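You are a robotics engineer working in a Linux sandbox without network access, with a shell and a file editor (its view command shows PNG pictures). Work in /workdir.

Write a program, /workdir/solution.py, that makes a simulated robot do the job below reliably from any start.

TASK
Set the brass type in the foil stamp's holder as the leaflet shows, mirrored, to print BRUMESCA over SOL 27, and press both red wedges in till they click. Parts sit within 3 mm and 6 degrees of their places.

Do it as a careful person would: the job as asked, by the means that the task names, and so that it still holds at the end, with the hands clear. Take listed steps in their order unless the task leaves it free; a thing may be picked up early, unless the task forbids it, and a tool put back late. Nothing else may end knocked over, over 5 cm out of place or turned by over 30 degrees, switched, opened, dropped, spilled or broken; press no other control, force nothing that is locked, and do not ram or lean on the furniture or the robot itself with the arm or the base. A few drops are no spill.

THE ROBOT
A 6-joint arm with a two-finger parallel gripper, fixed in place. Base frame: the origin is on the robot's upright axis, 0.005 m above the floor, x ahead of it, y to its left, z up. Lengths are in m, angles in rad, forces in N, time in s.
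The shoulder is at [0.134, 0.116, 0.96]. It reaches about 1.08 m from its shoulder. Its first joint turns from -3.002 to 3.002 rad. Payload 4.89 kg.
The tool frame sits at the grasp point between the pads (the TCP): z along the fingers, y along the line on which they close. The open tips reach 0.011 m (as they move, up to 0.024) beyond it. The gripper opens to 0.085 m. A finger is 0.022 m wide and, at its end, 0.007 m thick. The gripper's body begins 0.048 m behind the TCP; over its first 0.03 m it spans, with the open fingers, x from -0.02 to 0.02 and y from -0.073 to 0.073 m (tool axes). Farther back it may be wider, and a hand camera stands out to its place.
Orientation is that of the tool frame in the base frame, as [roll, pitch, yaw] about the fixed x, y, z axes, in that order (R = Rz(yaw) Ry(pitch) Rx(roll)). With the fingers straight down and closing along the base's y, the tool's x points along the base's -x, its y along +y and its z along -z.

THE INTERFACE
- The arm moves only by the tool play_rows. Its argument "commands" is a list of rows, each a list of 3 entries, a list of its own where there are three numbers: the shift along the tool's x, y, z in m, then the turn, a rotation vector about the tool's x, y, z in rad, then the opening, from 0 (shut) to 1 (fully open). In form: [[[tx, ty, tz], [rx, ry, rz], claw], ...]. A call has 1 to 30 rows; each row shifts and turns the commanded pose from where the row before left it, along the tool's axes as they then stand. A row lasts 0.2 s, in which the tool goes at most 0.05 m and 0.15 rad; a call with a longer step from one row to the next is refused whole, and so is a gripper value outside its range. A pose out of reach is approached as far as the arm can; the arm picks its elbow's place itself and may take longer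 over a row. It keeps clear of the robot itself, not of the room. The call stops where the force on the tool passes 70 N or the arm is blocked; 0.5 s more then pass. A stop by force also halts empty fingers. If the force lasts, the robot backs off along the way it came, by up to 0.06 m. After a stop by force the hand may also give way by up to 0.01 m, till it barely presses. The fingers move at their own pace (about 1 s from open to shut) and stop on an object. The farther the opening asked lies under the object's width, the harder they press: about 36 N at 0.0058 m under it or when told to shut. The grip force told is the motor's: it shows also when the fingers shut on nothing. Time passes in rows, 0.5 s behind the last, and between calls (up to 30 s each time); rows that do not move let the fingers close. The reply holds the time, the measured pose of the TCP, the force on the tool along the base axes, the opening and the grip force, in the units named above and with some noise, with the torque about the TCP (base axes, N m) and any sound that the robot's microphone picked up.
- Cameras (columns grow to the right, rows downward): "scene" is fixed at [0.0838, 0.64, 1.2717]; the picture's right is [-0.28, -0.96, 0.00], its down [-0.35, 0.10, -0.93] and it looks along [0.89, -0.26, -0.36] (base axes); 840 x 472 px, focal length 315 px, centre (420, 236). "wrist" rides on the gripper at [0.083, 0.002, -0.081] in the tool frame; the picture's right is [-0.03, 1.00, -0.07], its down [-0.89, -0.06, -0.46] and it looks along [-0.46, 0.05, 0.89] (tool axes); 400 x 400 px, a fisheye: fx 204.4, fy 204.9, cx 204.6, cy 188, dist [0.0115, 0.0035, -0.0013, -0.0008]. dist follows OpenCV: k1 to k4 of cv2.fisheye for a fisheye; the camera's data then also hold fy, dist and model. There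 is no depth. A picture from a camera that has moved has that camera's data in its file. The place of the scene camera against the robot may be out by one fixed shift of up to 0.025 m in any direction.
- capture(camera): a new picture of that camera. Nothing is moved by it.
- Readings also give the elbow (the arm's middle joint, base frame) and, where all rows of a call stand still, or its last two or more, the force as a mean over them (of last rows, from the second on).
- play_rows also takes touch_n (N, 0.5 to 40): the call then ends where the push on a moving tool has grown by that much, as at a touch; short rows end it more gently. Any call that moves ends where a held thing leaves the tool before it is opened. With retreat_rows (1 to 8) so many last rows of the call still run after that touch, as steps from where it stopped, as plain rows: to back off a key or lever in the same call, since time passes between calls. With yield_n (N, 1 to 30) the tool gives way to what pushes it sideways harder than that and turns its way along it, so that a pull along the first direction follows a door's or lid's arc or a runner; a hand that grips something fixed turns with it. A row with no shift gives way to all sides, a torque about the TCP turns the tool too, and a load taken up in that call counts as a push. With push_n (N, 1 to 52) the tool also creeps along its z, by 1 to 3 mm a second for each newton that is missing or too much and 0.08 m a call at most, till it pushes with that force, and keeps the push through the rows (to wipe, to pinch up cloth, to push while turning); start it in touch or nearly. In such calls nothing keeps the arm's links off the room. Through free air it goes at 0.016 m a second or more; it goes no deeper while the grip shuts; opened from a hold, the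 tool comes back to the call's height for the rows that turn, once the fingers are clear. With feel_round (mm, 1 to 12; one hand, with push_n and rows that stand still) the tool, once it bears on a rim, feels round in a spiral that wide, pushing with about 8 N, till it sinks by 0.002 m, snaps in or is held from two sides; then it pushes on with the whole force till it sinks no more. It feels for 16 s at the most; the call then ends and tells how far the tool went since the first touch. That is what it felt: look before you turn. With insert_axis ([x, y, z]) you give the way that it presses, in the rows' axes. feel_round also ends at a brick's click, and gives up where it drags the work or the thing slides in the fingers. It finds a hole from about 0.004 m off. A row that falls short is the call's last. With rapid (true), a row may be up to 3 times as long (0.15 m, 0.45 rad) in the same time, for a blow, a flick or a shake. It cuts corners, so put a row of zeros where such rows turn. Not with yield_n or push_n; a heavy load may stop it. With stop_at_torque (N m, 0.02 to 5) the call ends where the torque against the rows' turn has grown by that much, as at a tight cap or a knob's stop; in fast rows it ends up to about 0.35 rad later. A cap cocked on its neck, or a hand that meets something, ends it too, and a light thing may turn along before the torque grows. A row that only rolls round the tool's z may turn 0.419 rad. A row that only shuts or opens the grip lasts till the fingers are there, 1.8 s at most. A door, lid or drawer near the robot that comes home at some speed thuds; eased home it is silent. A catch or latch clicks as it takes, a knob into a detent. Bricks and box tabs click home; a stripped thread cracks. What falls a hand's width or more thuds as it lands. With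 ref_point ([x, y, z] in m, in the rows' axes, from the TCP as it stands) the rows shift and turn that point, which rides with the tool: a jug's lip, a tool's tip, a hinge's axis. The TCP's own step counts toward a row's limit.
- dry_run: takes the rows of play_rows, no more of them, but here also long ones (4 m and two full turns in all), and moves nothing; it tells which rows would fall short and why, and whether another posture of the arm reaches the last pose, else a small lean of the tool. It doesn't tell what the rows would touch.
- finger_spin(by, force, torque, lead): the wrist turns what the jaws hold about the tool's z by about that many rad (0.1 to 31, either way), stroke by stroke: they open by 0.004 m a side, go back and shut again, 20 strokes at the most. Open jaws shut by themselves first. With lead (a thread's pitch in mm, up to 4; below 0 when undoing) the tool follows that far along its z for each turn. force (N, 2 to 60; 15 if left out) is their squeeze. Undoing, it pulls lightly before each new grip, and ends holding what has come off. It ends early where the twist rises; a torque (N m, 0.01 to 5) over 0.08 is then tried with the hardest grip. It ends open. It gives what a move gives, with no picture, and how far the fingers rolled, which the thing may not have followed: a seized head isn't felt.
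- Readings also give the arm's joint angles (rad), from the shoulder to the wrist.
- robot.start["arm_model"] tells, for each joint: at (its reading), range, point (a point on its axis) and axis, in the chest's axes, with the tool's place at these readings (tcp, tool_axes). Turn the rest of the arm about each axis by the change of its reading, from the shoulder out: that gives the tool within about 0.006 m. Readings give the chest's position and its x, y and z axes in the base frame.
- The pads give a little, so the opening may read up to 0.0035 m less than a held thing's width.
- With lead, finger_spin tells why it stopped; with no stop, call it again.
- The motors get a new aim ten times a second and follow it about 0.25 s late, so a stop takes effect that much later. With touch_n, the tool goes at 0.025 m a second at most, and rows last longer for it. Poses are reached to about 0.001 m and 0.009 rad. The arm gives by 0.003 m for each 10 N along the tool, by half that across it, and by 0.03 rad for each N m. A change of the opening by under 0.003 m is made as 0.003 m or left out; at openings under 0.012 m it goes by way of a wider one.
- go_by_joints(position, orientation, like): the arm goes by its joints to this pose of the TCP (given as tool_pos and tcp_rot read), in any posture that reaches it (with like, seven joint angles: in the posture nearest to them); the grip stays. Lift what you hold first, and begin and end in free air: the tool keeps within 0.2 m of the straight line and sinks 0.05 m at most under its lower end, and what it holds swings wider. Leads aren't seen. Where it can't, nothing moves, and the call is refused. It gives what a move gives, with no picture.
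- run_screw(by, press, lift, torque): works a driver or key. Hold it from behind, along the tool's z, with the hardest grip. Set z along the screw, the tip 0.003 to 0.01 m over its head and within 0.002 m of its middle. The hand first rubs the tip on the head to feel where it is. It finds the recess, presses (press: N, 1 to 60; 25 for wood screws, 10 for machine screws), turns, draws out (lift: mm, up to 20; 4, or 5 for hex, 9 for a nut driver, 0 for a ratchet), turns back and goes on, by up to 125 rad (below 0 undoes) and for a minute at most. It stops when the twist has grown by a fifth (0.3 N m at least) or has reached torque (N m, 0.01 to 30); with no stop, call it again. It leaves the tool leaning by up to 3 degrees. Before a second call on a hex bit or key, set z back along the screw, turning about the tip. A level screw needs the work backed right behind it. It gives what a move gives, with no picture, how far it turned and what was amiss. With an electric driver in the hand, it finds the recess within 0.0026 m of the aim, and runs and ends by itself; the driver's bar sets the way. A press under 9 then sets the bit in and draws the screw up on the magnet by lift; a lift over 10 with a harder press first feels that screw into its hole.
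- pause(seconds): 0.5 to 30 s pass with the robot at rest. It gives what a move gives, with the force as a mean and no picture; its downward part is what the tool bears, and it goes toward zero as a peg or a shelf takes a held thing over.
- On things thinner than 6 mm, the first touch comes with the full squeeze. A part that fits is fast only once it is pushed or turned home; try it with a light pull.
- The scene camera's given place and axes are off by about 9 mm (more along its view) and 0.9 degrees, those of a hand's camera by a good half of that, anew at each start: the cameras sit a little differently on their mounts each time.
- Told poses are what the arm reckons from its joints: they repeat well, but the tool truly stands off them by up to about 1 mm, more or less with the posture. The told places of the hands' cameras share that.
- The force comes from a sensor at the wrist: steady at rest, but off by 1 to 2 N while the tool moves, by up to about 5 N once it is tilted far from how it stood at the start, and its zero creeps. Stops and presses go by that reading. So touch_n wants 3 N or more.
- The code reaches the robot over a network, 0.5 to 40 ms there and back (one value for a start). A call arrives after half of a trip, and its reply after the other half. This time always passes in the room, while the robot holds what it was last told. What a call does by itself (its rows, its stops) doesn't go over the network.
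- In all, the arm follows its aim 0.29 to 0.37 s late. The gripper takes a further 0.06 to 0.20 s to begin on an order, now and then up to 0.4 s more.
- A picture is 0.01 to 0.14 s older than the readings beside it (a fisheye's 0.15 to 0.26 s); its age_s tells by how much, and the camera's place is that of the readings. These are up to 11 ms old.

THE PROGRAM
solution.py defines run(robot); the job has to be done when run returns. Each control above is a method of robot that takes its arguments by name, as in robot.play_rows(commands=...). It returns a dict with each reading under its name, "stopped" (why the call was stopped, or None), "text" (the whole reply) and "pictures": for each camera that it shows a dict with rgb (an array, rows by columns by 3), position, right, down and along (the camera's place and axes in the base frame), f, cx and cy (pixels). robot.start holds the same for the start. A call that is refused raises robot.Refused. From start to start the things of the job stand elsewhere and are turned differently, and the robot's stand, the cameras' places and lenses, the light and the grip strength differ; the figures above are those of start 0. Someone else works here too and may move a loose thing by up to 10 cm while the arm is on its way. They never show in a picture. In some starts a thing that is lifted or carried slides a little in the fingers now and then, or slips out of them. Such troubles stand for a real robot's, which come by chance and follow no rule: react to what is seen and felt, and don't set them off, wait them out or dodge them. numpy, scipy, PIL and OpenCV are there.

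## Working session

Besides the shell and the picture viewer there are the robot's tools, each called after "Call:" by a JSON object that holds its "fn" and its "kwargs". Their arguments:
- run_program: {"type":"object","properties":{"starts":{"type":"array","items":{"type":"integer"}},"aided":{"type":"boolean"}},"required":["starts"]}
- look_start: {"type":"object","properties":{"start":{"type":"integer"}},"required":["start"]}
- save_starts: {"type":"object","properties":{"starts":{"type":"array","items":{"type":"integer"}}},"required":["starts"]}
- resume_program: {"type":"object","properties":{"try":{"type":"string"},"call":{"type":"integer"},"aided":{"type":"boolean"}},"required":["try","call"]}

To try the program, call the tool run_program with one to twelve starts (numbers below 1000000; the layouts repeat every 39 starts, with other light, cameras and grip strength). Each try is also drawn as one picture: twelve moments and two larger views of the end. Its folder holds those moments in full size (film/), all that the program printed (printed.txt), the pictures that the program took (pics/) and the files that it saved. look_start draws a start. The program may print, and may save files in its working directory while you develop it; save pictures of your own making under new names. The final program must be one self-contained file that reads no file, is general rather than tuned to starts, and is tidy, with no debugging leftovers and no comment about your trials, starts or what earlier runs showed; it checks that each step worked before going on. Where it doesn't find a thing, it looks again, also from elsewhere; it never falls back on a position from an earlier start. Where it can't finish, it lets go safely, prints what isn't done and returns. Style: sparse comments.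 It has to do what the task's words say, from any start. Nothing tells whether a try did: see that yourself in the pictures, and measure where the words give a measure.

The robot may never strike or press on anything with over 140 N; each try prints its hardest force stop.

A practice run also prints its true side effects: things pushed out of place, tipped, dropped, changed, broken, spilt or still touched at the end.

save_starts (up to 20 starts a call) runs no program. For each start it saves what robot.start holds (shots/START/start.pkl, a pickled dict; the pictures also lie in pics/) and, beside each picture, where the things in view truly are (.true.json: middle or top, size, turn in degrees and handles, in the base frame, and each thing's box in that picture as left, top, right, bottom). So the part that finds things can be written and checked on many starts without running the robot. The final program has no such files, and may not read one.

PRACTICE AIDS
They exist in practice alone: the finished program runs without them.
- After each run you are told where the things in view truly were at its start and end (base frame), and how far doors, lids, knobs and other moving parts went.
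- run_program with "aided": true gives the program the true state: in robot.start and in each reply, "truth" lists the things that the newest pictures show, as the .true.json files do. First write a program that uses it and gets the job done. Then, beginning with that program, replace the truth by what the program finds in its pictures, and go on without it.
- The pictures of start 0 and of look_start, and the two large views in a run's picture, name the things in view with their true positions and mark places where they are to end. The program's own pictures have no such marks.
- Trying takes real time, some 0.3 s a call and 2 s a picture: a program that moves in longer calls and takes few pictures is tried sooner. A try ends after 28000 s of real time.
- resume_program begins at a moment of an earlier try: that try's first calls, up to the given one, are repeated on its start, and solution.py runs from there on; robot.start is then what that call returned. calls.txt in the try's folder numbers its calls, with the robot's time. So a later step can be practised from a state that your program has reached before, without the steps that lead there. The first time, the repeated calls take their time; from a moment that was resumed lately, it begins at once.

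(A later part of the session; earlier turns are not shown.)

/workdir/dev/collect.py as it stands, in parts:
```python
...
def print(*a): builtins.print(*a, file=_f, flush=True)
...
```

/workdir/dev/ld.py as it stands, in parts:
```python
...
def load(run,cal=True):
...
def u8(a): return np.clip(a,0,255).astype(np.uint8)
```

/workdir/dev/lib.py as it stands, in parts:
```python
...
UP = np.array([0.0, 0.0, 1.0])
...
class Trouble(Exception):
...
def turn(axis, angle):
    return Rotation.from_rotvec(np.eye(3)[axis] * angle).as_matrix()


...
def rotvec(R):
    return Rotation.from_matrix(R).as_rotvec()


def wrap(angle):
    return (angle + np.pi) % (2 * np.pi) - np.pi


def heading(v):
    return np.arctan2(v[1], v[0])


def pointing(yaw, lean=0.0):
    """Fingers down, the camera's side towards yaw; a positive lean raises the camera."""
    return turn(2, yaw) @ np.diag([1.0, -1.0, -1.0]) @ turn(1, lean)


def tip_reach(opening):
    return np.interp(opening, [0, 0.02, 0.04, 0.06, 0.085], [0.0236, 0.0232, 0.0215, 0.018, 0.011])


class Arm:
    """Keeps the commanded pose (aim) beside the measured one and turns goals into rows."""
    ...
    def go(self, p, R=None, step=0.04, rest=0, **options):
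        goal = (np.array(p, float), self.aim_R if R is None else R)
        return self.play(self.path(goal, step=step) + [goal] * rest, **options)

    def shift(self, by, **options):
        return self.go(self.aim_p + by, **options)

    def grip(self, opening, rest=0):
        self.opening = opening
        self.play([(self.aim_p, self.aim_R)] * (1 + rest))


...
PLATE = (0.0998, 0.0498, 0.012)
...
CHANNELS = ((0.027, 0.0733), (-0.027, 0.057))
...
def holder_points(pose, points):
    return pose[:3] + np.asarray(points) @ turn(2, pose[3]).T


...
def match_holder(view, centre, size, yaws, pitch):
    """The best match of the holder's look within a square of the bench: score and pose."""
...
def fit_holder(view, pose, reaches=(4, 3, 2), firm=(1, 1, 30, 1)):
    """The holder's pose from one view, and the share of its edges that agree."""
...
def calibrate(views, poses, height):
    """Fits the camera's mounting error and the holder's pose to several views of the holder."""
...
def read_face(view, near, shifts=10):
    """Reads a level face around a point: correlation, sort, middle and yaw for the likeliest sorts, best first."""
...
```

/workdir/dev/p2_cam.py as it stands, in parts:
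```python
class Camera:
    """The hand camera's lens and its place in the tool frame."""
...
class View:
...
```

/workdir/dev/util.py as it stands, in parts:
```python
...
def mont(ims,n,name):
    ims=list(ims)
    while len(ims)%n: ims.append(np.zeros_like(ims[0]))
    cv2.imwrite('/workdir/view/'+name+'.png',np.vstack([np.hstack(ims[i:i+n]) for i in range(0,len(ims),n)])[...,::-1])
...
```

```bash
cd /workdir && cat dev/p3_holder.py dev/p4_type.py dev/collect.py dev/build.sh dev/ld.py dev/util.py py
```

```text
# The holder's frame: on the bench under its middle, x away from the wedges, y towards the long channel.
PLATE = (0.0998, 0.0498, 0.012)
EAR = (0.1216, 0.011, 0.0043)
RAIL_TOP, RAIL_INNER, RAIL_OUTER, END_RAIL = 0.021, 0.0115, 0.0155, 0.0054
CHANNELS = ((0.027, 0.0733), (-0.027, 0.057))
MARK = (0.0085, 0.006, 0.008)


def holder_points(pose, points):
    return pose[:3] + np.asarray(points) @ turn(2, pose[3]).T


def holder_edges(eye):
    """Points on the edges seen from eye: place, direction, the lighter side, and kind (plate, rail, red mark)."""
    edges = []

    def add(axis, lighter, at, low, high, z, kind):
        n = max(3, int((high - low) / 0.004))
        e = np.zeros((n, 10))
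        e[:, axis], e[:, 1 - axis], e[:, 2] = at, np.linspace(low, high, n), z
        e[:, 4 - axis], e[:, 6 + axis], e[:, 9] = 1, lighter, kind
        edges.append(e)

    for s in (-1, 1):
        def outside(axis, at, z):
            return s * (eye[axis] - at) / (eye[2] - z)

        if outside(0, s * PLATE[0], PLATE[2]) < 0.03:
            add(0, s, s * PLATE[0], -0.045, -0.02, PLATE[2], 0)
            add(0, s, s * PLATE[0], 0.02, 0.045, PLATE[2], 0)
        if -0.6 < outside(1, s * PLATE[1], PLATE[2]) < 0.03:
            add(1, s, s * PLATE[1], -0.094, 0.094, PLATE[2], 0)
        if outside(0, s * EAR[0], EAR[2]) < 0.03:
            add(0, s, s * EAR[0], -0.008, 0.008, EAR[2], 0)
        for y, half in CHANNELS:
            if s * y < 0 or -0.6 < outside(1, y + s * RAIL_OUTER, RAIL_TOP) < 0.3:
                add(1, -s, y + s * RAIL_OUTER, -half, half, RAIL_TOP, 1)
            if outside(1, y + s * RAIL_INNER, RAIL_TOP) < 0.8:
                add(1, s, y + s * RAIL_INNER, 0.003 - half, half - 0.003, RAIL_TOP, 1)
            add(0, -s, s * (half + END_RAIL), y - 0.012, y + 0.012, RAIL_TOP, 1)
            if outside(0, s * half, RAIL_TOP) < 0.8:
                add(0, s, s * half, y - 0.008, y + 0.008, RAIL_TOP, 1)
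            mark = MARK[0] - half
            if abs(eye[1] - y) < 0.7 * eye[2] and (s > 0 or eye[0] > mark):
                add(0, -s, mark + s * MARK[1], y - 0.004, y + 0.004, PLATE[2], 2)
    return np.vstack(edges)


def band(image, pitch):
    return blur(image, 1.0) - blur(image, 0.012 / pitch)


def holder_pattern(yaw, pitch, eye):
    n = int(0.132 / pitch) * 2 + 1
    rim = grid(RAIL_TOP * UP, turn(2, -yaw), 3 * n, 3 * n, pitch / 3)
    eye = turn(2, -yaw) @ eye

    def box(y, a, b, z):
        q = eye + (rim - eye) * (eye[2] - z) / (eye[2] - RAIL_TOP)
        return (abs(q[..., 0]) < a) & (abs(q[..., 1] - y) < b)

    def shrink(image):
        return cv2.resize(image.astype(np.float32), (n, n), interpolation=cv2.INTER_AREA)

    shade = np.where(box(0, *PLATE) | box(0, *PLATE[:2], 0) | box(0, *EAR), 0.4, 1.0)
    for y, half in CHANNELS:
        shade[box(y, half + END_RAIL, RAIL_OUTER, RAIL_TOP) & ~box(y, half, RAIL_INNER, RAIL_TOP)] = 1.05
    area = shrink(box(0, 0.118, 0.064, 0.008))
    pattern = band(shrink(shade), pitch) * area
    return pattern / norm(pattern), area


def match_holder(view, centre, size, yaws, pitch):
    """The best match of the holder's look within a square of the bench: score and pose."""
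    n = int(size / pitch)
    points = grid(centre + RAIL_TOP * UP, np.eye(3), n, n, pitch)
    image, seen = view.sample(view.grey, points)
    weight = seen.astype(np.float32)
    fill = blur(image * weight, 5) / (blur(weight, 5) + 1e-4)
    image = band(np.where(seen, image, fill), pitch) * weight
    best = (-1.0, None)
    for yaw in yaws:
        pattern, area = holder_pattern(yaw, pitch, view.eye - centre)
        score = cv2.filter2D(image, -1, pattern) / np.sqrt(cv2.filter2D(image * image + 9, -1, area))
        _, top, _, (u, v) = cv2.minMaxLoc(score)
        if top > best[0]:
            best = top, np.array([*points[v, u, :2], centre[2], yaw])
    return best


def trace_holder(view, pose, reach):
    R = turn(2, pose[3])
    edges = holder_edges((view.eye - pose[:3]) @ R)
    parts, in_view = [], 0
    for image, e in ((view.grey, edges[edges[:, 9] < 2]), (view.rgb[..., 0] - view.rgb[..., 1], edges[edges[:, 9] == 2])):
        if len(e):
            uv, n, found, seen = find_edges(view, blur(image, 0.7), holder_points(pose, e[:, :3]),
                                            e[:, 3:6] @ R.T, e[:, 6:9] @ R.T, reach, 5)
            parts.append(np.column_stack([e[:, :3], uv, n, e[:, 9]])[found])
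            in_view += seen.sum()
    return np.vstack(parts), in_view


def edge_errors(view, pose, trace):
    return np.sum((view.pixels(holder_points(pose, trace[:, :3])) - trace[:, 3:5]) * trace[:, 5:7], axis=1)


def fit_holder(view, pose, reaches=(4, 3, 2), firm=(1, 1, 30, 1)):
    """The holder's pose from one view, and the share of its edges that agree."""
    prior = (pose, np.array(firm, float))
    for reach in reaches:
        trace, in_view = trace_holder(view, pose, reach)
        pose = solve(lambda x: edge_errors(view, x, trace), pose, reach / 4, prior)
    return pose, np.sum(abs(edge_errors(view, pose, trace)) < 0.8) / max(in_view, 60)


def calibrate(views, poses, height):
    """Fits the camera's mounting error and the holder's pose to several views of the holder."""
    camera = views[0].camera
    x = np.concatenate([camera.error, poses[0], [0, 0]])
    x[8] = height
    mean = np.concatenate([np.zeros(6), x[6:]])
    weight = np.array([200] * 3 + [100] * 3 + [1, 1, 3e4, 1, 1, 1], float)

    def residual(x):
        camera.correct(x[:6])
        spread = np.array([x[10], x[11], 0])
        return np.concatenate([edge_errors(v, x[6:10], t) + spread[t[:, 7].astype(int)] for v, t in zip(views, traces)])

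    for reach, scale in ((2, 10), (3, 1), (2, 0.4)):
        traces = [trace_holder(v, pose, reach)[0] for v, pose in zip(views, poses)]
        x = solve(residual, x, scale, (mean, weight))
        misfit = np.median(abs(residual(x)))
        poses = [x[6:10]] * len(views)
    return x[6:10], misfit
def arc(x, y, rx, ry, start, end):
    return [(x + rx * np.cos(a), y + ry * np.sin(a)) for a in np.radians(np.linspace(start, end, 25))]


# Strokes in mm as they print; the faces carry them mirrored. P and 4 are the spare sorts.
STROKES = {
    "A": [[(-4.5, -6.7), (0, 6.7), (4.5, -6.7)], [(-3.2, -3), (3.2, -3)]],
    "B": [[(-4.5, -6.7), (-4.5, 6.7)] + arc(0.4, 3.3, 3.3, 3.4, 90, -90) + [(-4.5, -0.1)]
          + arc(0.9, -3.4, 3.5, 3.3, 90, -90) + [(-4.5, -6.7)]],
    "C": [arc(0.3, 0, 4.8, 6.7, 41, 319)],
    "E": [[(4.4, 6.7), (-4.5, 6.7), (-4.5, -6.7), (4.4, -6.7)], [(-4.5, 0), (2.6, 0)]],
    "L": [[(-4.5, 6.7), (-4.5, -6.7), (4.5, -6.7)]],
    "M": [[(-4.9, -6.7), (-4.9, 6.7), (0, -2.1), (4.9, 6.7), (4.9, -6.7)]],
    "O": [arc(0, 0, 4.6, 6.7, 0, 360)],
    "P": [[(-4.5, -6.7), (-4.5, 6.7)] + arc(0.7, 3.1, 3.7, 3.6, 90, -90) + [(-4.5, -0.5)]],
    "R": [[(-4.5, -6.7), (-4.5, 6.7)] + arc(0.8, 3.35, 3.5, 3.35, 90, -90) + [(-4.5, 0)], [(0.4, 0), (4.5, -6.7)]],
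    "S": [arc(0, 3.35, 4.3, 3.35, 20, 270) + arc(0, -3.35, 4.3, 3.35, 90, -160)],
    "U": [[(-4.5, 6.7)] + arc(0, -2.3, 4.5, 4.4, 180, 360) + [(4.5, 6.7)]],
    "2": [arc(0, 2.8, 4.3, 3.9, 165, -40) + [(-4.5, -6.7), (4.5, -6.7)]],
    "4": [[(2.8, -6.7), (2.8, 6.7), (-4.5, -3.2), (5.0, -3.2)]],
    "7": [[(-4.5, 6.7), (4.5, 6.7), (-1.4, -6.7)]],
}
FACE_PITCH = 0.0006


@lru_cache(maxsize=None)
def face_image(sort, softness):
    """A face at 10 px per mm in a square of 32 mm, blurred by softness mm."""
    image = np.full((321, 321), 150, np.uint8)
    image[68:253, 87:234] = 0
    for stroke in STROKES[sort]:
        cv2.polylines(image, [np.int32(np.round(np.array(stroke) * [-10, 10] + 160))], False, 255, 28)
    return blur(image, 10 * softness)


def face_shade(sort, softness, points):
    return cv2.remap(face_image(sort, softness), (points[..., :2] * 1e4 + 160).astype(np.float32), None,
                     cv2.INTER_LINEAR, borderMode=cv2.BORDER_REPLICATE)


def unit(values):
    values = values - values.mean()
    return values / (norm(values) + 1e-6)


@lru_cache(maxsize=None)
def face_bank(softness):
    yaws = np.radians(np.arange(0, 360, 10))
    areas = np.zeros((len(yaws), 41 * 41), np.float32)
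    patterns = np.zeros((len(STROKES),) + areas.shape, np.float32)
    for j, yaw in enumerate(yaws):
        q = grid(np.zeros(3), turn(2, -yaw), 41, 41, FACE_PITCH)
        inside = ((abs(q[..., 0]) < 0.008) & (abs(q[..., 1]) < 0.01)).ravel()
        areas[j] = inside
        for i, sort in enumerate(STROKES):
            patterns[i, j, inside] = unit(face_shade(sort, softness, q).ravel()[inside])
    return yaws, areas, patterns


def softness_at(view, point):
    d = view.eye - point
    return float(np.clip(round(4 * norm(d) ** 1.5 / abs(d[2]) ** 0.5 / 0.25) * 0.25, 0.5, 1.25))


def fit_face(view, sort, place, x):
    """Moves a face, posed by place(x) as middle and axes, till it matches best: x and the correlation."""
    flat = grid(np.zeros(3), np.eye(3), 32, 40, 0.0005)

    def sample(x):
        middle, axes = place(x)
        return view.sample(view.warm, middle + flat @ axes.T)

    seen = sample(x)[1]
    if seen.mean() < 0.6:
        return x, 0.0
    pattern = unit(face_shade(sort, softness_at(view, place(x)[0]), flat)[seen])
    x = solve(lambda x: unit(sample(x)[0][seen]) - pattern, x, 1.0, rounds=4, step=1e-4)
    return x, float(unit(sample(x)[0][seen]) @ pattern)


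def read_face(view, near, shifts=10):
    """Reads a level face around a point: correlation, sort, middle and yaw for the likeliest sorts, best first."""
    n = 41 + 2 * shifts
    points = grid(near, np.eye(3), n, n, FACE_PITCH)
    image = view.sample(view.warm, points)[0]
    windows = np.lib.stride_tricks.sliding_window_view(image - image.mean(), (41, 41)).reshape(-1, 41 * 41).T
    yaws, areas, patterns = face_bank(softness_at(view, near))
    count = areas.sum(axis=1)[:, None]
    spread = np.sqrt(np.maximum(areas @ windows ** 2 - (areas @ windows) ** 2 / count, 0) + 16 * count)
    scores = (patterns.reshape(-1, 41 * 41) @ windows).reshape(len(STROKES), len(yaws), -1) / spread
    peaks = scores.max(axis=2)
    peaks[(peaks < np.roll(peaks, 1, axis=1)) | (peaks < np.roll(peaks, -1, axis=1))] = 0
    middles = points[20:-20, 20:-20].reshape(-1, 3)
    readings = []
    for i, j in zip(*np.unravel_index(np.argsort(-peaks, axis=None)[:4], peaks.shape)):
        sort = list(STROKES)[i]
        x, score = fit_face(view, sort, lambda x: (np.array([x[0], x[1], near[2]]), turn(2, 100 * x[2])),
                            np.array([*middles[scores[i, j].argmax(), :2], yaws[j] / 100]))
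        readings.append((score, sort, np.array([x[0], x[1], near[2]]), 100 * x[2]))
    return sorted(readings, key=lambda r: -r[0])
import pickle, time, builtins
_f = open('notes.txt', 'w')
def print(*a): builtins.print(*a, file=_f, flush=True)
def run(robot):
    arm = Arm(robot)
    print(arm.offset, arm.span, arm.wrist_link, arm.hand_link)
    cam = Camera(robot.start['pictures']['wrist'], arm.p, arm.R)
    log = [('start', arm.p, arm.R, arm.width, robot.start['pictures']['wrist'], robot.start.get('truth'))]
    def see(tag, p, R):
        arm.go(p, R, rest=1)
        print(tag, np.round((arm.p - arm.aim_p) * 1000, 1), np.round(rotvec(arm.R @ arm.aim_R.T) * 1000, 1), arm.reply['stopped'], arm.reply['joint angles'][6], round(arm.posture(arm.p, arm.R)[5], 3))
        r = robot.capture(camera='wrist')
        log.append((tag, arm.p, arm.R, arm.width, r['pictures']['wrist'], r.get('truth')))
        return View(cam, r['pictures']['wrist']['rgb'], arm.p, arm.R, arm.width)
    def polar(az, r, z):
        return np.array([arm.shoulder[0] + r * np.cos(az), arm.shoulder[1] + r * np.sin(az), z])
    try:
        az0 = heading(arm.p - arm.shoulder)
        found = []
        for d in (0, 0.5, -0.5):
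            az = az0 + d
            v = see('survey', polar(az, 0.62, 1.02), pointing(az + np.pi, -0.3))
            s, pose = match_holder(v, polar(az, 0.72, 0.74), 0.8, az + np.radians(np.arange(-150, 20, 4)), 0.003)
            pose2, q = fit_holder(v, pose)
            print('  score', round(s, 2), pose.round(3), pose2.round(3), round(q, 2), 'daz', round(heading(pose[:3] - arm.shoulder) - az, 2))
            found.append((s + q, tuple(pose2)))
        s, pose = max(found); pose = np.array(pose)
        az = heading(pose[:3] - arm.shoulder)
        v = see('survey', polar(az, 0.66, 0.98), pointing(az + np.pi, -0.25))
        s, pose = match_holder(v, pose[:3] * [1, 1, 0] + 0.74 * UP, 0.36, pose[3] + np.radians(np.arange(-8, 9, 2)), 0.002)
        pose, q = fit_holder(v, pose)
        print('  verify', round(s, 2), pose.round(4), round(q, 2))
        if s < 0.5: return
        Y = pose[3] - np.pi / 2
        views, poses = [], []
        for yaw, h in ((0, 0.13), (-1.57, 0.10), (-0.8, 0.08), (1.57, 0.10), (0.8, 0.08), (0, 0.07)):
            R = pointing(Y + yaw)
            v = see('calib', pose[:3] + h * UP - 0.02 * R[:, 0], R)
            s, p1 = match_holder(v, pose[:3], 0.3, [pose[3]], 0.0015)
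            p1, q = fit_holder(v, p1, (6, 4, 3, 2))
            print('  cal', round(s, 2), p1.round(4), round(q, 2))
            views.append(v); poses.append(p1)
            if len(views) == 1: pose = p1
        pose, mis = calibrate(views, poses, np.median([p[2] for p in poses]))
        print('calib', pose.round(4), round(mis, 2), cam.error.round(4))
        arm.opening = 0.0
        arm.go(holder_points(pose, [0.081, -0.027, 0.065]), pointing(Y), rest=4)
        arm.shift(-0.045 * UP, step=0.0015, touch_n=4)
        T = arm.p[2] - tip_reach(0) - PLATE[2]
        print('touch', T, arm.force, 'true', min(t['foot_top_z'][0] for t in robot.start['truth'] if 'slug' in t['name']))
        arm.shift(0.05 * UP)
        arm.opening = FULL_OPEN
        pose, mis = calibrate(views, [pose] * len(views), T)
        print('calib', pose.round(4), round(mis, 2), cam.error.round(4))
        log.append(('result', pose, cam.error))
        for x in (-0.25, 0.0, 0.22):
            p = holder_points(pose, [x, -0.03, 0.17])
            while not arm.reaches(p, pointing(Y)): p[:2] -= (p - arm.shoulder)[:2] * 0.01
            see('over', p, pointing(Y))
        things = {}
        for l in log:
            if l[0] != 'result':
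                for t in l[5]:
                    if 'slug' in t['name'] or 'wedge' in t['name']: things[t['name'], tuple(t['centre'])] = t
        things = sorted(things.values(), key=lambda t: -(np.array(t['centre']) @ turn(2, pose[3])[:, 0]))
        for t in things:
            R = pointing(Y)
            p = np.array([*t['centre'][:2], T + 0.055]) - 0.025 * R[:, 0]
            q = (p - pose[:3]) @ turn(2, pose[3])
            q[1] = min(q[1], 0.09); p = holder_points(pose, q)
            while not arm.reaches(p, R): p[:2] -= (p - arm.shoulder)[:2] * 0.01
            see('close', p, R)
    finally:
        pickle.dump(log, open('log.pkl', 'wb'))
#!/bin/bash
cd /workdir
python3 - "$@" <<'P'
import sys,glob
parts=sorted(glob.glob('dev/p[0-9]*.py'))
txt=[open(p).read().rstrip('\n') for p in parts]
lib=txt[0]+'\n\n'+'\n\n\n'.join(txt[1:])+'\n'
open('dev/lib.py','w').write(lib)
open('solution.py','w').write(lib+''.join('\n\n'+open(p).read() for p in sys.argv[1:]))
P
python3 -m py_compile solution.py
import sys,glob,pickle; sys.path.insert(0,'/workdir/dev')
from lib import *
from util import mont
np.set_printoptions(suppress=True,linewidth=200,legacy='1.25')
def load(run,cal=True):
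    L=pickle.load(open(glob.glob(f'/workdir/runs/{run}*/log.pkl')[0],'rb'))
    cam=Camera(L[0][4],L[0][1],L[0][2]);pose=None
    for l in L:
        if l[0]=='result':
            pose=l[1]
            if cal: cam.correct(l[2])
    V=[]
    for l in L:
        if l[0]!='result':
            v=View(cam,l[4]['rgb'],l[1],l[2],l[3]);v.tag=l[0];v.truth=l[5];v.pic=l[4];V.append(v)
    return V,pose
def u8(a): return np.clip(a,0,255).astype(np.uint8)
import pickle, json, numpy as np, cv2
from scipy.spatial.transform import Rotation as Ro
def proj(c,P):
    M=np.array([c['right'],c['down'],c['along']])
    q=(np.asarray(P)-c['position'])@M.T
    r=np.hypot(q[...,0],q[...,1])+1e-12
    if 'dist' in c:
        t=np.arctan2(r,q[...,2]);k=c['dist'];t2=t*t
        d=t*(1+t2*(k[0]+t2*(k[1]+t2*(k[2]+t2*k[3]))))/r
    else: d=1/q[...,2]
    return np.stack([c['cx']+c['f']*d*q[...,0],c['cy']+c.get('fy',c['f'])*d*q[...,1]],-1)
def plane(c,o,ex,ey,w,h,res):
    u,v=np.meshgrid((np.arange(w)-w/2+.5)*res,(np.arange(h)-h/2+.5)*res)
    P=np.array(o)+u[...,None]*np.array(ex)+v[...,None]*np.array(ey)
    m=proj(c,P).astype(np.float32)
    return cv2.remap(c['rgb'],m[...,0],m[...,1],cv2.INTER_CUBIC)
def undist(c,n=800,half=1.0):
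    return plane(c,c['position']+c['along'],c['right'],c['down'],n,n,2*half/n)
def mont(ims,n,name):
    ims=list(ims)
    while len(ims)%n: ims.append(np.zeros_like(ims[0]))
    cv2.imwrite('/workdir/view/'+name+'.png',np.vstack([np.hstack(ims[i:i+n]) for i in range(0,len(ims),n)])[...,::-1])
def rays(c,uv):
    uv=np.asarray(uv,float)
    x=(uv[...,0]-c['cx'])/c['f'];y=(uv[...,1]-c['cy'])/c['fy']
    d=np.hypot(x,y)+1e-12;t=d.copy();k=c['dist']
    for _ in range(8):
        t2=t*t;t=d/(1+t2*(k[0]+t2*(k[1]+t2*(k[2]+t2*k[3]))))
    return np.stack([np.sin(t)*x/d,np.sin(t)*y/d,np.cos(t)],-1)
def axes(c): return np.array([c['right'],c['down'],c['along']]).T
def fix(c,x):
    M=axes(c);M2=M@Ro.from_rotvec(x[3:6]).as_matrix()
    d=dict(c);d['position']=c['position']+M@x[:3];d['right'],d['down'],d['along']=M2.T
    if len(x)>6: d['f']=c['f']*(1+x[6]);d['fy']=c['fy']*(1+x[6]);d['cx']=c['cx']+x[7]*100;d['cy']=c['cy']+x[8]*100
    return d
def selfcal(cs,intr=False):
    from scipy.optimize import least_squares
    sift=cv2.SIFT_create(contrastThreshold=0.015)
    mx=np.max([c['rgb'].max(2) for c in cs],0)
    md=np.percentile([c['rgb'].min(2) for c in cs],85,axis=0)
    mask=cv2.erode((md>95).astype(np.uint8),np.ones((9,9)))
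    F=[]
    for c in cs:
        k,d=sift.detectAndCompute(cv2.cvtColor(c['rgb'],cv2.COLOR_RGB2GRAY),mask)
        F.append((np.array([p.pt for p in k])-0.25,d,np.array([p.size for p in k])))
    bf=cv2.BFMatcher();Ms=[]
    for i in range(len(cs)):
        for j in range(i):
            if np.linalg.norm(cs[i]['position']-cs[j]['position'])<0.02: continue
            m=[(a.queryIdx,a.trainIdx) for a,b in bf.knnMatch(F[i][1],F[j][1],k=2) if a.distance<0.7*b.distance and F[i][2][a.queryIdx]<12]
            if len(m)>5:
                m=np.array(m);Ms.append((i,j,F[i][0][m[:,0]],F[j][0][m[:,1]]))
    def res(x):
        C=[fix(c,x) for c in cs];out=[]
        for i,j,a,b in Ms:
            ra=rays(C[i],a)@axes(C[i]).T;rb=rays(C[j],b)@axes(C[j]).T;t=C[j]['position']-C[i]['position']
            na=np.cross(t,ra);nb=np.cross(t,rb)
            out.append(200*(na*rb).sum(1)/np.sqrt((na**2).sum(1)+(nb**2).sum(1)))
        return np.concatenate(out)
    x=np.zeros(9 if intr else 6)
    for s in (3,1,0.3): x=least_squares(res,x,loss='cauchy',f_scale=s,x_scale=0.01).x
    r=res(x);print('n',len(r),'med',np.median(abs(r)),np.round(x,4))
    return x
def gn(res,x,scale,iters=4,eps=1e-5):
    x=np.array(x,float)
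    for _ in range(iters):
        r=res(x);J=np.column_stack([(res(x+e)-r)/eps for e in np.eye(len(x))*eps]);dx=np.zeros(len(x))
        for _ in range(6):
            w=1/(1+((r+J@dx)/scale)**2)
            dx=-np.linalg.solve((J.T*w)@J+1e-3*np.eye(len(x)),(J.T*w)@r)
        x+=dx
    return x
#!/bin/bash
PYTHONPATH=/workdir/dev:$PYTHONPATH OMP_NUM_THREADS=1 OPENBLAS_NUM_THREADS=1 python3 "$@"
```

View /workdir/start0/pics/000_scene.png

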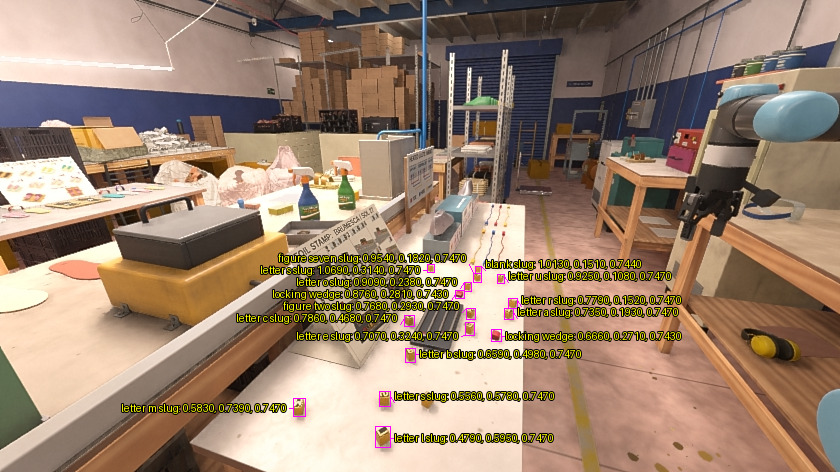

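```bash
cd /workdir && ls runs view && ls runs/008_start0 runs/008_start0/film && cat > /tmp/a.py <<'E'
from ld import *
V,pose=load('008_start0')
print(pose,[v.tag for v in V])
mont([u8(v.rgb) for v in V[4:16]],4,'a')
print(V[12].truth[:3])
print(V[0].camera.place,V[0].camera.axes)
E
./py /tmp/a.py
```

```text
runs:
002_start11
004_start1
005_start11
006_start9
007_start5
007_start8
007_start9
008_start0
008_start10
008_start2
008_start3
008_start6
008_start8

view:
a.png
b.png
m0.png
m1.png
z0.png
runs/008_start0:
calls.txt
film
film.png
log.pkl
notes.txt
pics
printed.txt
solution.py

runs/008_start0/film:
00_0s.png
01_10s.png
02_16s.png
03_28s.png
04_35s.png
05_41s.png
06_48s.png
07_53s.png
08_59s.png
09_70s.png
10_76s.png
11_76s.png
[ 0.7584179   0.39115561  0.73440067 -0.59222804] ['start', 'survey', 'survey', 'survey', 'survey', 'calib', 'calib', 'calib', 'calib', 'calib', 'calib', 'over', 'over', 'over', 'close', 'close', 'close', 'close', 'close', 'close', 'close', 'close', 'close', 'close', 'close', 'close', 'close', 'close', 'close', 'close']
[{'name': 'letter b slug', 'centre': [0.659, 0.498, 0.747], 'size': [0.016, 0.02, 0.024], 'yaw': -79.0, 'tilt': 0, 'foot_top_z': [0.735, 0.759]}, {'name': 'letter r slug', 'centre': [0.779, 0.152, 0.747], 'size': [0.016, 0.02, 0.024], 'yaw': 126.0, 'tilt': 0, 'foot_top_z': [0.735, 0.759]}, {'name': 'letter u slug', 'centre': [0.925, 0.108, 0.747], 'size': [0.016, 0.02, 0.024], 'yaw': 38.0, 'tilt': 0, 'foot_top_z': [0.735, 0.759]}]
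[ 0.08176596 -0.0012017  -0.07120809] [[-0.02298089 -0.88140316 -0.47180541]
 [ 0.9964314  -0.05853307  0.06081396]
 [-0.08121783 -0.46872416  0.87960293]]
```

View /workdir/view/a.png

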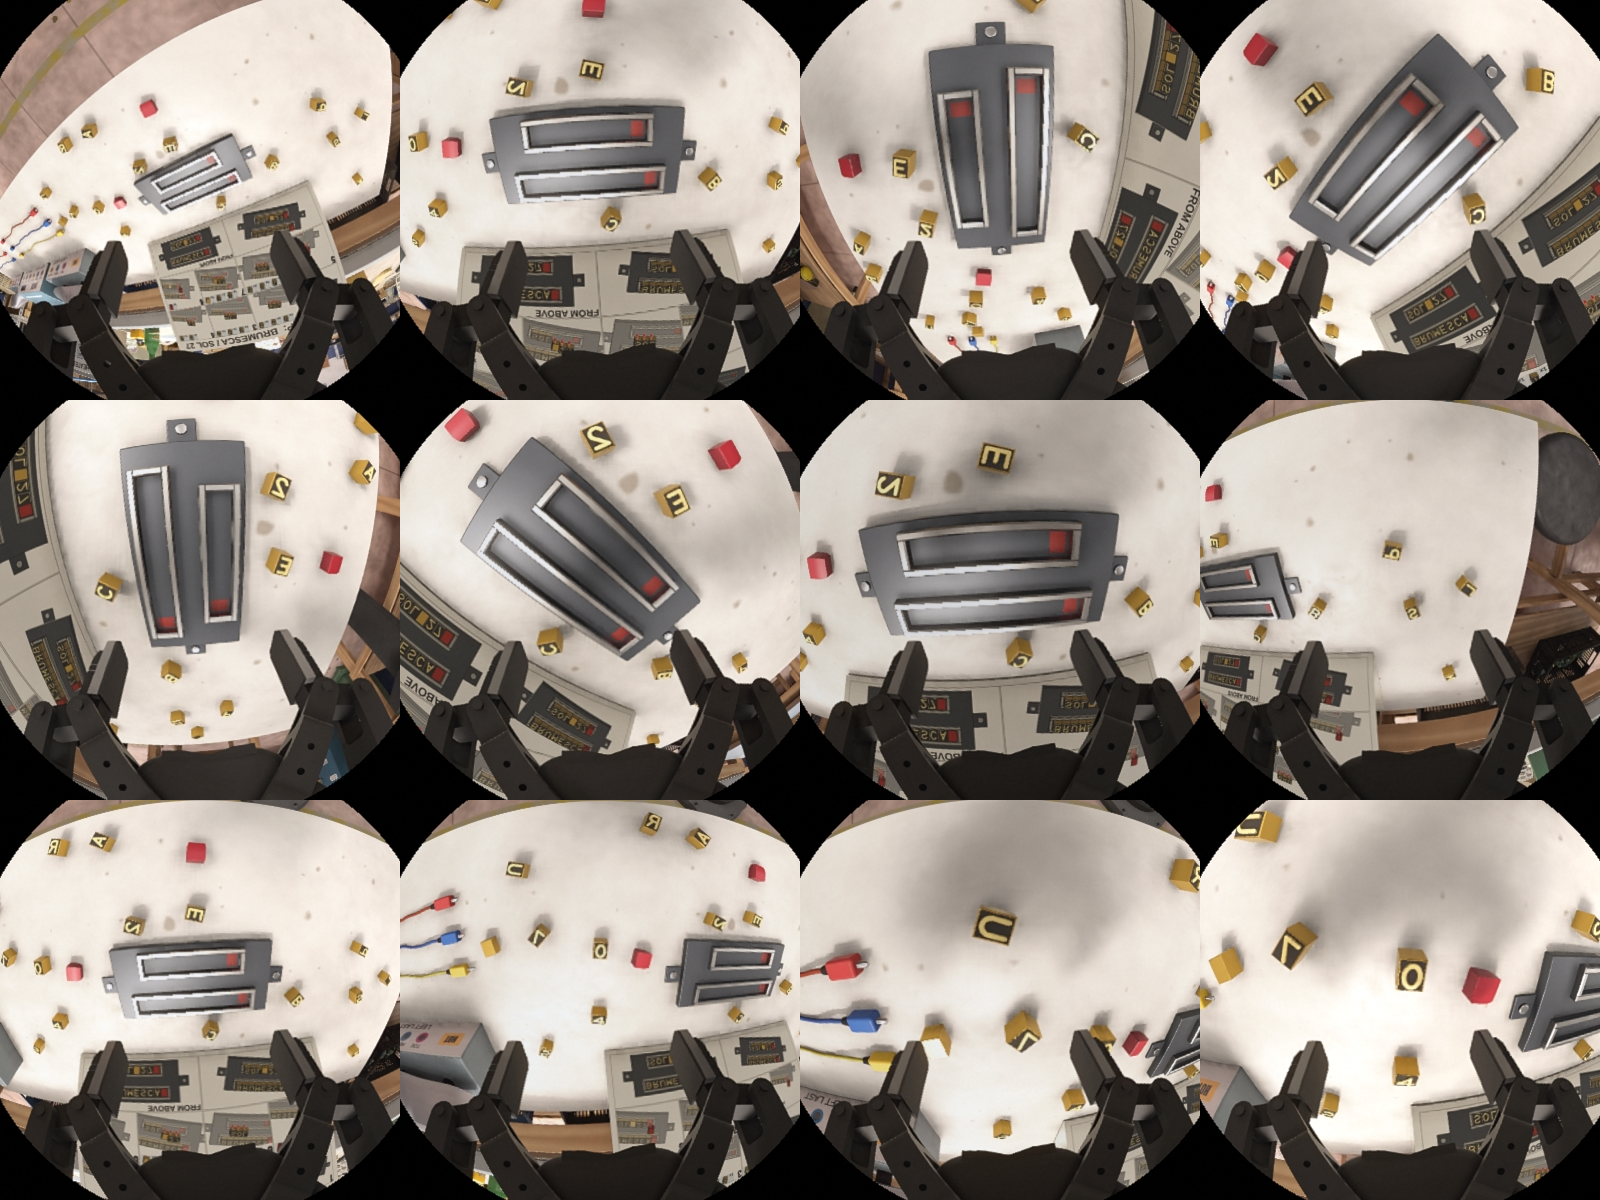

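```bash
cd /workdir && head -3 runs/008_start0/notes.txt && cat > dev/p6_survey.py <<'E'
BENCH_GUESS = 0.74


class Rig:
    """The arm with its hand camera, and the holder as they have found it."""

    def __init__(self, robot):
        self.robot, self.arm = robot, Arm(robot)
        self.camera = Camera(robot.start["pictures"]["wrist"], self.arm.p, self.arm.R)
        self.holder = None

    def picture(self):
        rgb = self.robot.capture(camera="wrist")["pictures"]["wrist"]["rgb"]
        return View(self.camera, rgb, self.arm.p, self.arm.R, self.arm.width)

    def view_from(self, p, R):
        self.arm.go(p, R, rest=1)
        return self.picture()

    def polar(self, bearing, distance, height):
        return self.arm.shoulder * [1, 1, 0] + turn(2, bearing) @ [distance, 0, height]

    def find_holder(self):
        ahead = heading(self.arm.p - self.arm.shoulder)
        for bearings in (ahead + np.array([0, 0.5, -0.5]), np.linspace(-0.7, 1.6, 6), np.linspace(1.4, -0.5, 5)):
            guesses = []
            for bearing in np.clip(bearings, -0.95, 1.75):
                view = self.view_from(self.polar(bearing, 0.62, BENCH_GUESS + 0.28), pointing(bearing + np.pi, -0.3))
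                score, pose = match_holder(view, self.polar(bearing, 0.72, BENCH_GUESS), 0.8,
                                           bearing + np.radians(np.arange(-150, 20, 4)), 0.003)
                pose, agreement = fit_holder(view, pose)
                guesses.append((score + agreement, pose))
            for _, pose in sorted(guesses, key=lambda g: -g[0])[:2]:
                bearing = np.clip(heading(pose[:3] - self.arm.shoulder), -0.95, 1.75)
                view = self.view_from(self.polar(bearing, 0.66, BENCH_GUESS + 0.24), pointing(bearing + np.pi, -0.25))
                score, pose = match_holder(view, np.array([*pose[:2], BENCH_GUESS]), 0.36,
                                           pose[3] + np.radians(np.arange(-8, 9, 2)), 0.002)
                pose, agreement = fit_holder(view, pose)
                if score > 0.5 and agreement > 0.5:
                    return pose
        raise Trouble("the holder is not to be seen")

    def feel_bench(self, pose):
        """The bench's height, from a light touch on the holder's plate."""
        arm = self.arm
        arm.opening = 0.0
        arm.go(holder_points(pose, [0.081, CHANNELS[1][0], 0.065]), pointing(pose[3] - np.pi / 2), rest=4)
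        touched = arm.shift(-0.05 * UP, step=0.0015, touch_n=4)
        height = arm.p[2] - tip_reach(0) - PLATE[2]
        arm.shift(0.05 * UP)
        if not touched or abs(height - pose[2]) > 0.015:
            raise Trouble("the holder's plate is not where it was seen")
        return height

    def measure_holder(self):
        pose = self.find_holder()
        views, poses = [], []
        for yaw, height in ((0, 0.13), (-1.57, 0.1), (-0.8, 0.08), (1.57, 0.1), (0.8, 0.08), (0, 0.07)):
            R = pointing(pose[3] - np.pi / 2 + yaw)
            views.append(self.view_from(pose[:3] + height * UP - 0.02 * R[:, 0], R))
            guess = match_holder(views[-1], pose[:3], 0.3, [pose[3]], 0.0015)[1]
            poses.append(fit_holder(views[-1], guess, (6, 4, 3, 2))[0])
            pose = poses[0]
        pose, _ = calibrate(views, poses, np.median([p[2] for p in poses]))
        self.holder, misfit = calibrate(views, [pose] * len(views), self.feel_bench(pose))
        if misfit > 0.6:
            raise Trouble("the views of the holder do not agree")
E
cat > dev/devlog.py <<'E'
import pickle, time, builtins, traceback
np.set_printoptions(suppress=True, linewidth=200, legacy='1.25')
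_f = open('notes.txt', 'w')
_log = []
def note(*a): builtins.print(*a, file=_f, flush=True)
def mm(v): return np.round(np.array(v) * 1000, 1)
def _picture(self):
    r = self.robot.capture(camera='wrist')
    if not _log: _log.append(('start', np.array(self.robot.start['tool_pos']), Rotation.from_euler('xyz', self.robot.start['tcp_rot']).as_matrix(), self.robot.start['grip_width'], self.robot.start['pictures']['wrist'], self.robot.start.get('truth')))
    import sys
    _log.append((sys._getframe(1).f_code.co_name + '/' + sys._getframe(2).f_code.co_name, self.arm.p, self.arm.R, self.arm.width, r['pictures']['wrist'], r.get('truth')))
    v = View(self.camera, r['pictures']['wrist']['rgb'], self.arm.p, self.arm.R, self.arm.width)
    v.truth, v.index = r.get('truth'), len(_log) - 1
    return v
Rig.picture = _picture
def save_log(rig):
    pickle.dump(_log + [('result', rig.holder, rig.camera.error)], open('log.pkl', 'wb'))
E
cat > dev/exp1.py <<'E'
def run(robot):
    rig = Rig(robot); arm = rig.arm
    try:
        rig.measure_holder()
        H = rig.holder; T = H[2]; RH = turn(2, H[3])
        def st(tag):
            note(tag, 'loc', mm((arm.p - H[:3]) @ RH), 'err', mm((arm.p - arm.aim_p) @ RH), mm(rotvec(arm.R @ arm.aim_R.T) @ RH), 'F', (arm.force @ RH).round(1), 'w', mm(arm.width), arm.reply['grip_force'], (arm.reply['stopped'] or '')[:30])
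        arm.opening = 0.032
        v = rig.view_from(holder_points(H, [0, -0.03, 0.2]), pointing(H[3] - np.pi / 2))
        things = [t for t in v.truth if 'letter' in t['name'] or 'figure' in t['name']]
        def ok(t):
            q = (np.array(t['centre']) - H[:3]) @ RH
            return norm((np.array(t['centre']) - arm.shoulder)[:2]) < 0.89 and (q[1] < 0.05) and (abs(q[1]) > 0.075 or abs(q[0]) > 0.135)
        things = [t for t in things if ok(t)]
        note(len(things))
        for i, t in enumerate(things[:8]):
            c = np.array([*t['centre'][:2], T + 0.024]); yaw = np.radians(t['yaw'])
            side = 0 if np.cos(yaw - heading(arm.shoulder - c)) > 0 else np.pi
            R = pointing(yaw + side)
            v = rig.view_from(c + 0.055 * UP + turn(2, yaw) @ [-0.0055, 0, 0], R); st('hover')
            rs = read_face(v, c)
            note(t['name'], [(round(r[0], 2), r[1], mm(r[2] - c), round(np.degrees(wrap(r[3] - yaw)), 1)) for r in rs[:2]])
            c = rs[0][2]
            g = np.array([*c[:2], T + 0.0125 + tip_reach(0.02)]) + turn(2, yaw) @ [-0.0055, 0, 0]
            arm.go(g + (arm.aim_p - arm.p) * 0.5, R, step=0.005, touch_n=8); st('down'); note('   miss', mm((arm.p - g) @ R))
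            arm.grip(0.012, rest=1); st('grip')
            if i == 0: note(arm.reply['text'], list(arm.reply))
            rig.picture()
            arm.shift(0.05 * UP, step=0.02); st('lift')
            R = pointing(H[3] + side)
            x = 0.0648 - 0.0162 * i - 0.005 - 0.0055
            v = rig.view_from(holder_points(H, [x, 0.027, 0.085]), R); st('over')
            H2, q = fit_holder(v, H, firm=(1, 1, 3e4, 1)); note('  holder', mm((H2 - H)[:3] @ RH), mm(H2[3] - H[3]), round(q, 2))
            v = rig.view_from(holder_points(H, [x, 0.027, 0.061]), R); st('low')
            H2, q = fit_holder(v, H, firm=(1, 1, 3e4, 1)); note('  holder', mm((H2 - H)[:3] @ RH), mm(H2[3] - H[3]), round(q, 2))
            g = holder_points(H2, [x, 0.027, 0.059])
            arm.go(g + (arm.aim_p - arm.p), R); st('low2')
            arm.shift(-0.008 * UP, step=0.0015, touch_n=4); st('in')
            if i < 2:
                a = arm.aim_p
                for s in (1, -1):
                    for k in range(4):
                        arm.shift(RH @ [0, s * 0.001, 0], rest=2); st('  side')
                    arm.go(a, rest=2); st('  back')
            arm.shift(-0.008 * UP, step=0.0015, touch_n=4); st('floor')
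            arm.shift(0.0015 * UP); st('up')
            arm.shift(RH @ [0.01, 0, 0], step=0.0015, touch_n=4); st('slide')
            arm.grip(0.028, rest=1); st('open')
            rig.picture()
            arm.shift(0.04 * UP, step=0.02, rest=1)
            arm.opening = 0.032
            v = rig.picture()
            for u in v.truth:
                if u['name'] == t['name']: note('  true', mm((np.array(u['centre']) - H[:3]) @ RH), round(np.degrees(wrap(np.radians(u['yaw']) - H[3])), 1), u['tilt'])
    except Exception:
        note(traceback.format_exc())
    finally:
        save_log(rig)
E
dev/build.sh dev/devlog.py dev/exp1.py
```

```text
0.13399976 0.8169468979310422 0.09998806999999997 0.24202591000000004
survey [-0.3 -0.2 -0.1] [-5.7 -0.3 -2.4] None -0.234 0.234
  score 0.39 [ 0.582 -0.432  0.74  -0.612] [ 0.598 -0.444  0.735 -0.595] 0.26 daz -0.39
```

Call:
{"fn": "run_program", "kwargs": {"starts": [0], "aided": true}}

```text
start 0: the program ran to its end; ended at 274 s after 197 calls; force stops 0; side effects: none; picture: runs/009_start0/film.png
truly, at the start (base frame, m): letter b slug middle [0.659, 0.498, 0.747], turned -79.0 degrees; letter r slug middle [0.779, 0.152, 0.747], turned 126.0 degrees; letter u slug middle [0.925, 0.108, 0.747], turned 38.0 degrees; letter m slug middle [0.583, 0.739, 0.747], turned 81.0 degrees; letter e slug middle [0.707, 0.324, 0.747], turned -140.0 degrees; letter s slug middle [0.556, 0.578, 0.747], turned 165.0 degrees; letter c slug middle [0.786, 0.468, 0.747], turned 113.0 degrees; letter a slug middle [0.735, 0.193, 0.747], turned -157.0 degrees; letter s slug middle [1.069, 0.314, 0.747], turned 113.0 degrees; letter o slug middle [0.909, 0.238, 0.747], turned 138.0 degrees; letter l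 slug middle [0.479, 0.595, 0.747], turned -162.0 degrees; blank slug middle [1.013, 0.151, 0.744], turned -25.0 degrees; figure two slug middle [0.768, 0.293, 0.747], turned -144.0 degrees; figure seven slug middle [0.954, 0.182, 0.747], turned 100.0 degrees; locking wedge middle [0.666, 0.271, 0.743], turned -130.0 degrees; locking wedge middle [0.876, 0.281, 0.743], turned 133.0 degrees
truly, at the end (base frame, m): letter b slug middle [0.829, 0.377, 0.759], turned -34.0 degrees; letter r slug middle [0.816, 0.386, 0.759], turned -34.0 degrees; letter u slug middle [0.802, 0.394, 0.759], turned -34.0 degrees; letter m slug middle [0.583, 0.739, 0.747], turned 81.0 degrees; letter e slug middle [0.789, 0.403, 0.759], turned -34.0 degrees; letter s slug middle [0.776, 0.413, 0.759], turned -34.0 degrees; letter c slug middle [0.786, 0.468, 0.747], turned 113.0 degrees; letter a slug middle [0.762, 0.422, 0.759], turned -34.0 degrees; letter o slug middle [0.749, 0.431, 0.759], turned -34.0 degrees; letter l slug middle [0.736, 0.44, 0.759], turned -34.0 degrees; blank slug middle [1.013, 0.151, 0.744], turned -25.0 degrees; figure two slug middle [0.768, 0.293, 0.747], turned -144.0 degrees; figure seven slug middle [0.954, 0.182, 0.747], turned 100.0 degrees; locking wedge middle [0.666, 0.271, 0.743], turned -130.0 degrees; locking wedge middle [0.876, 0.281, 0.743], turned 133.0 degrees; type leaflet middle [0.884, 0.576, 0.868], turned -34.0 degrees
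```

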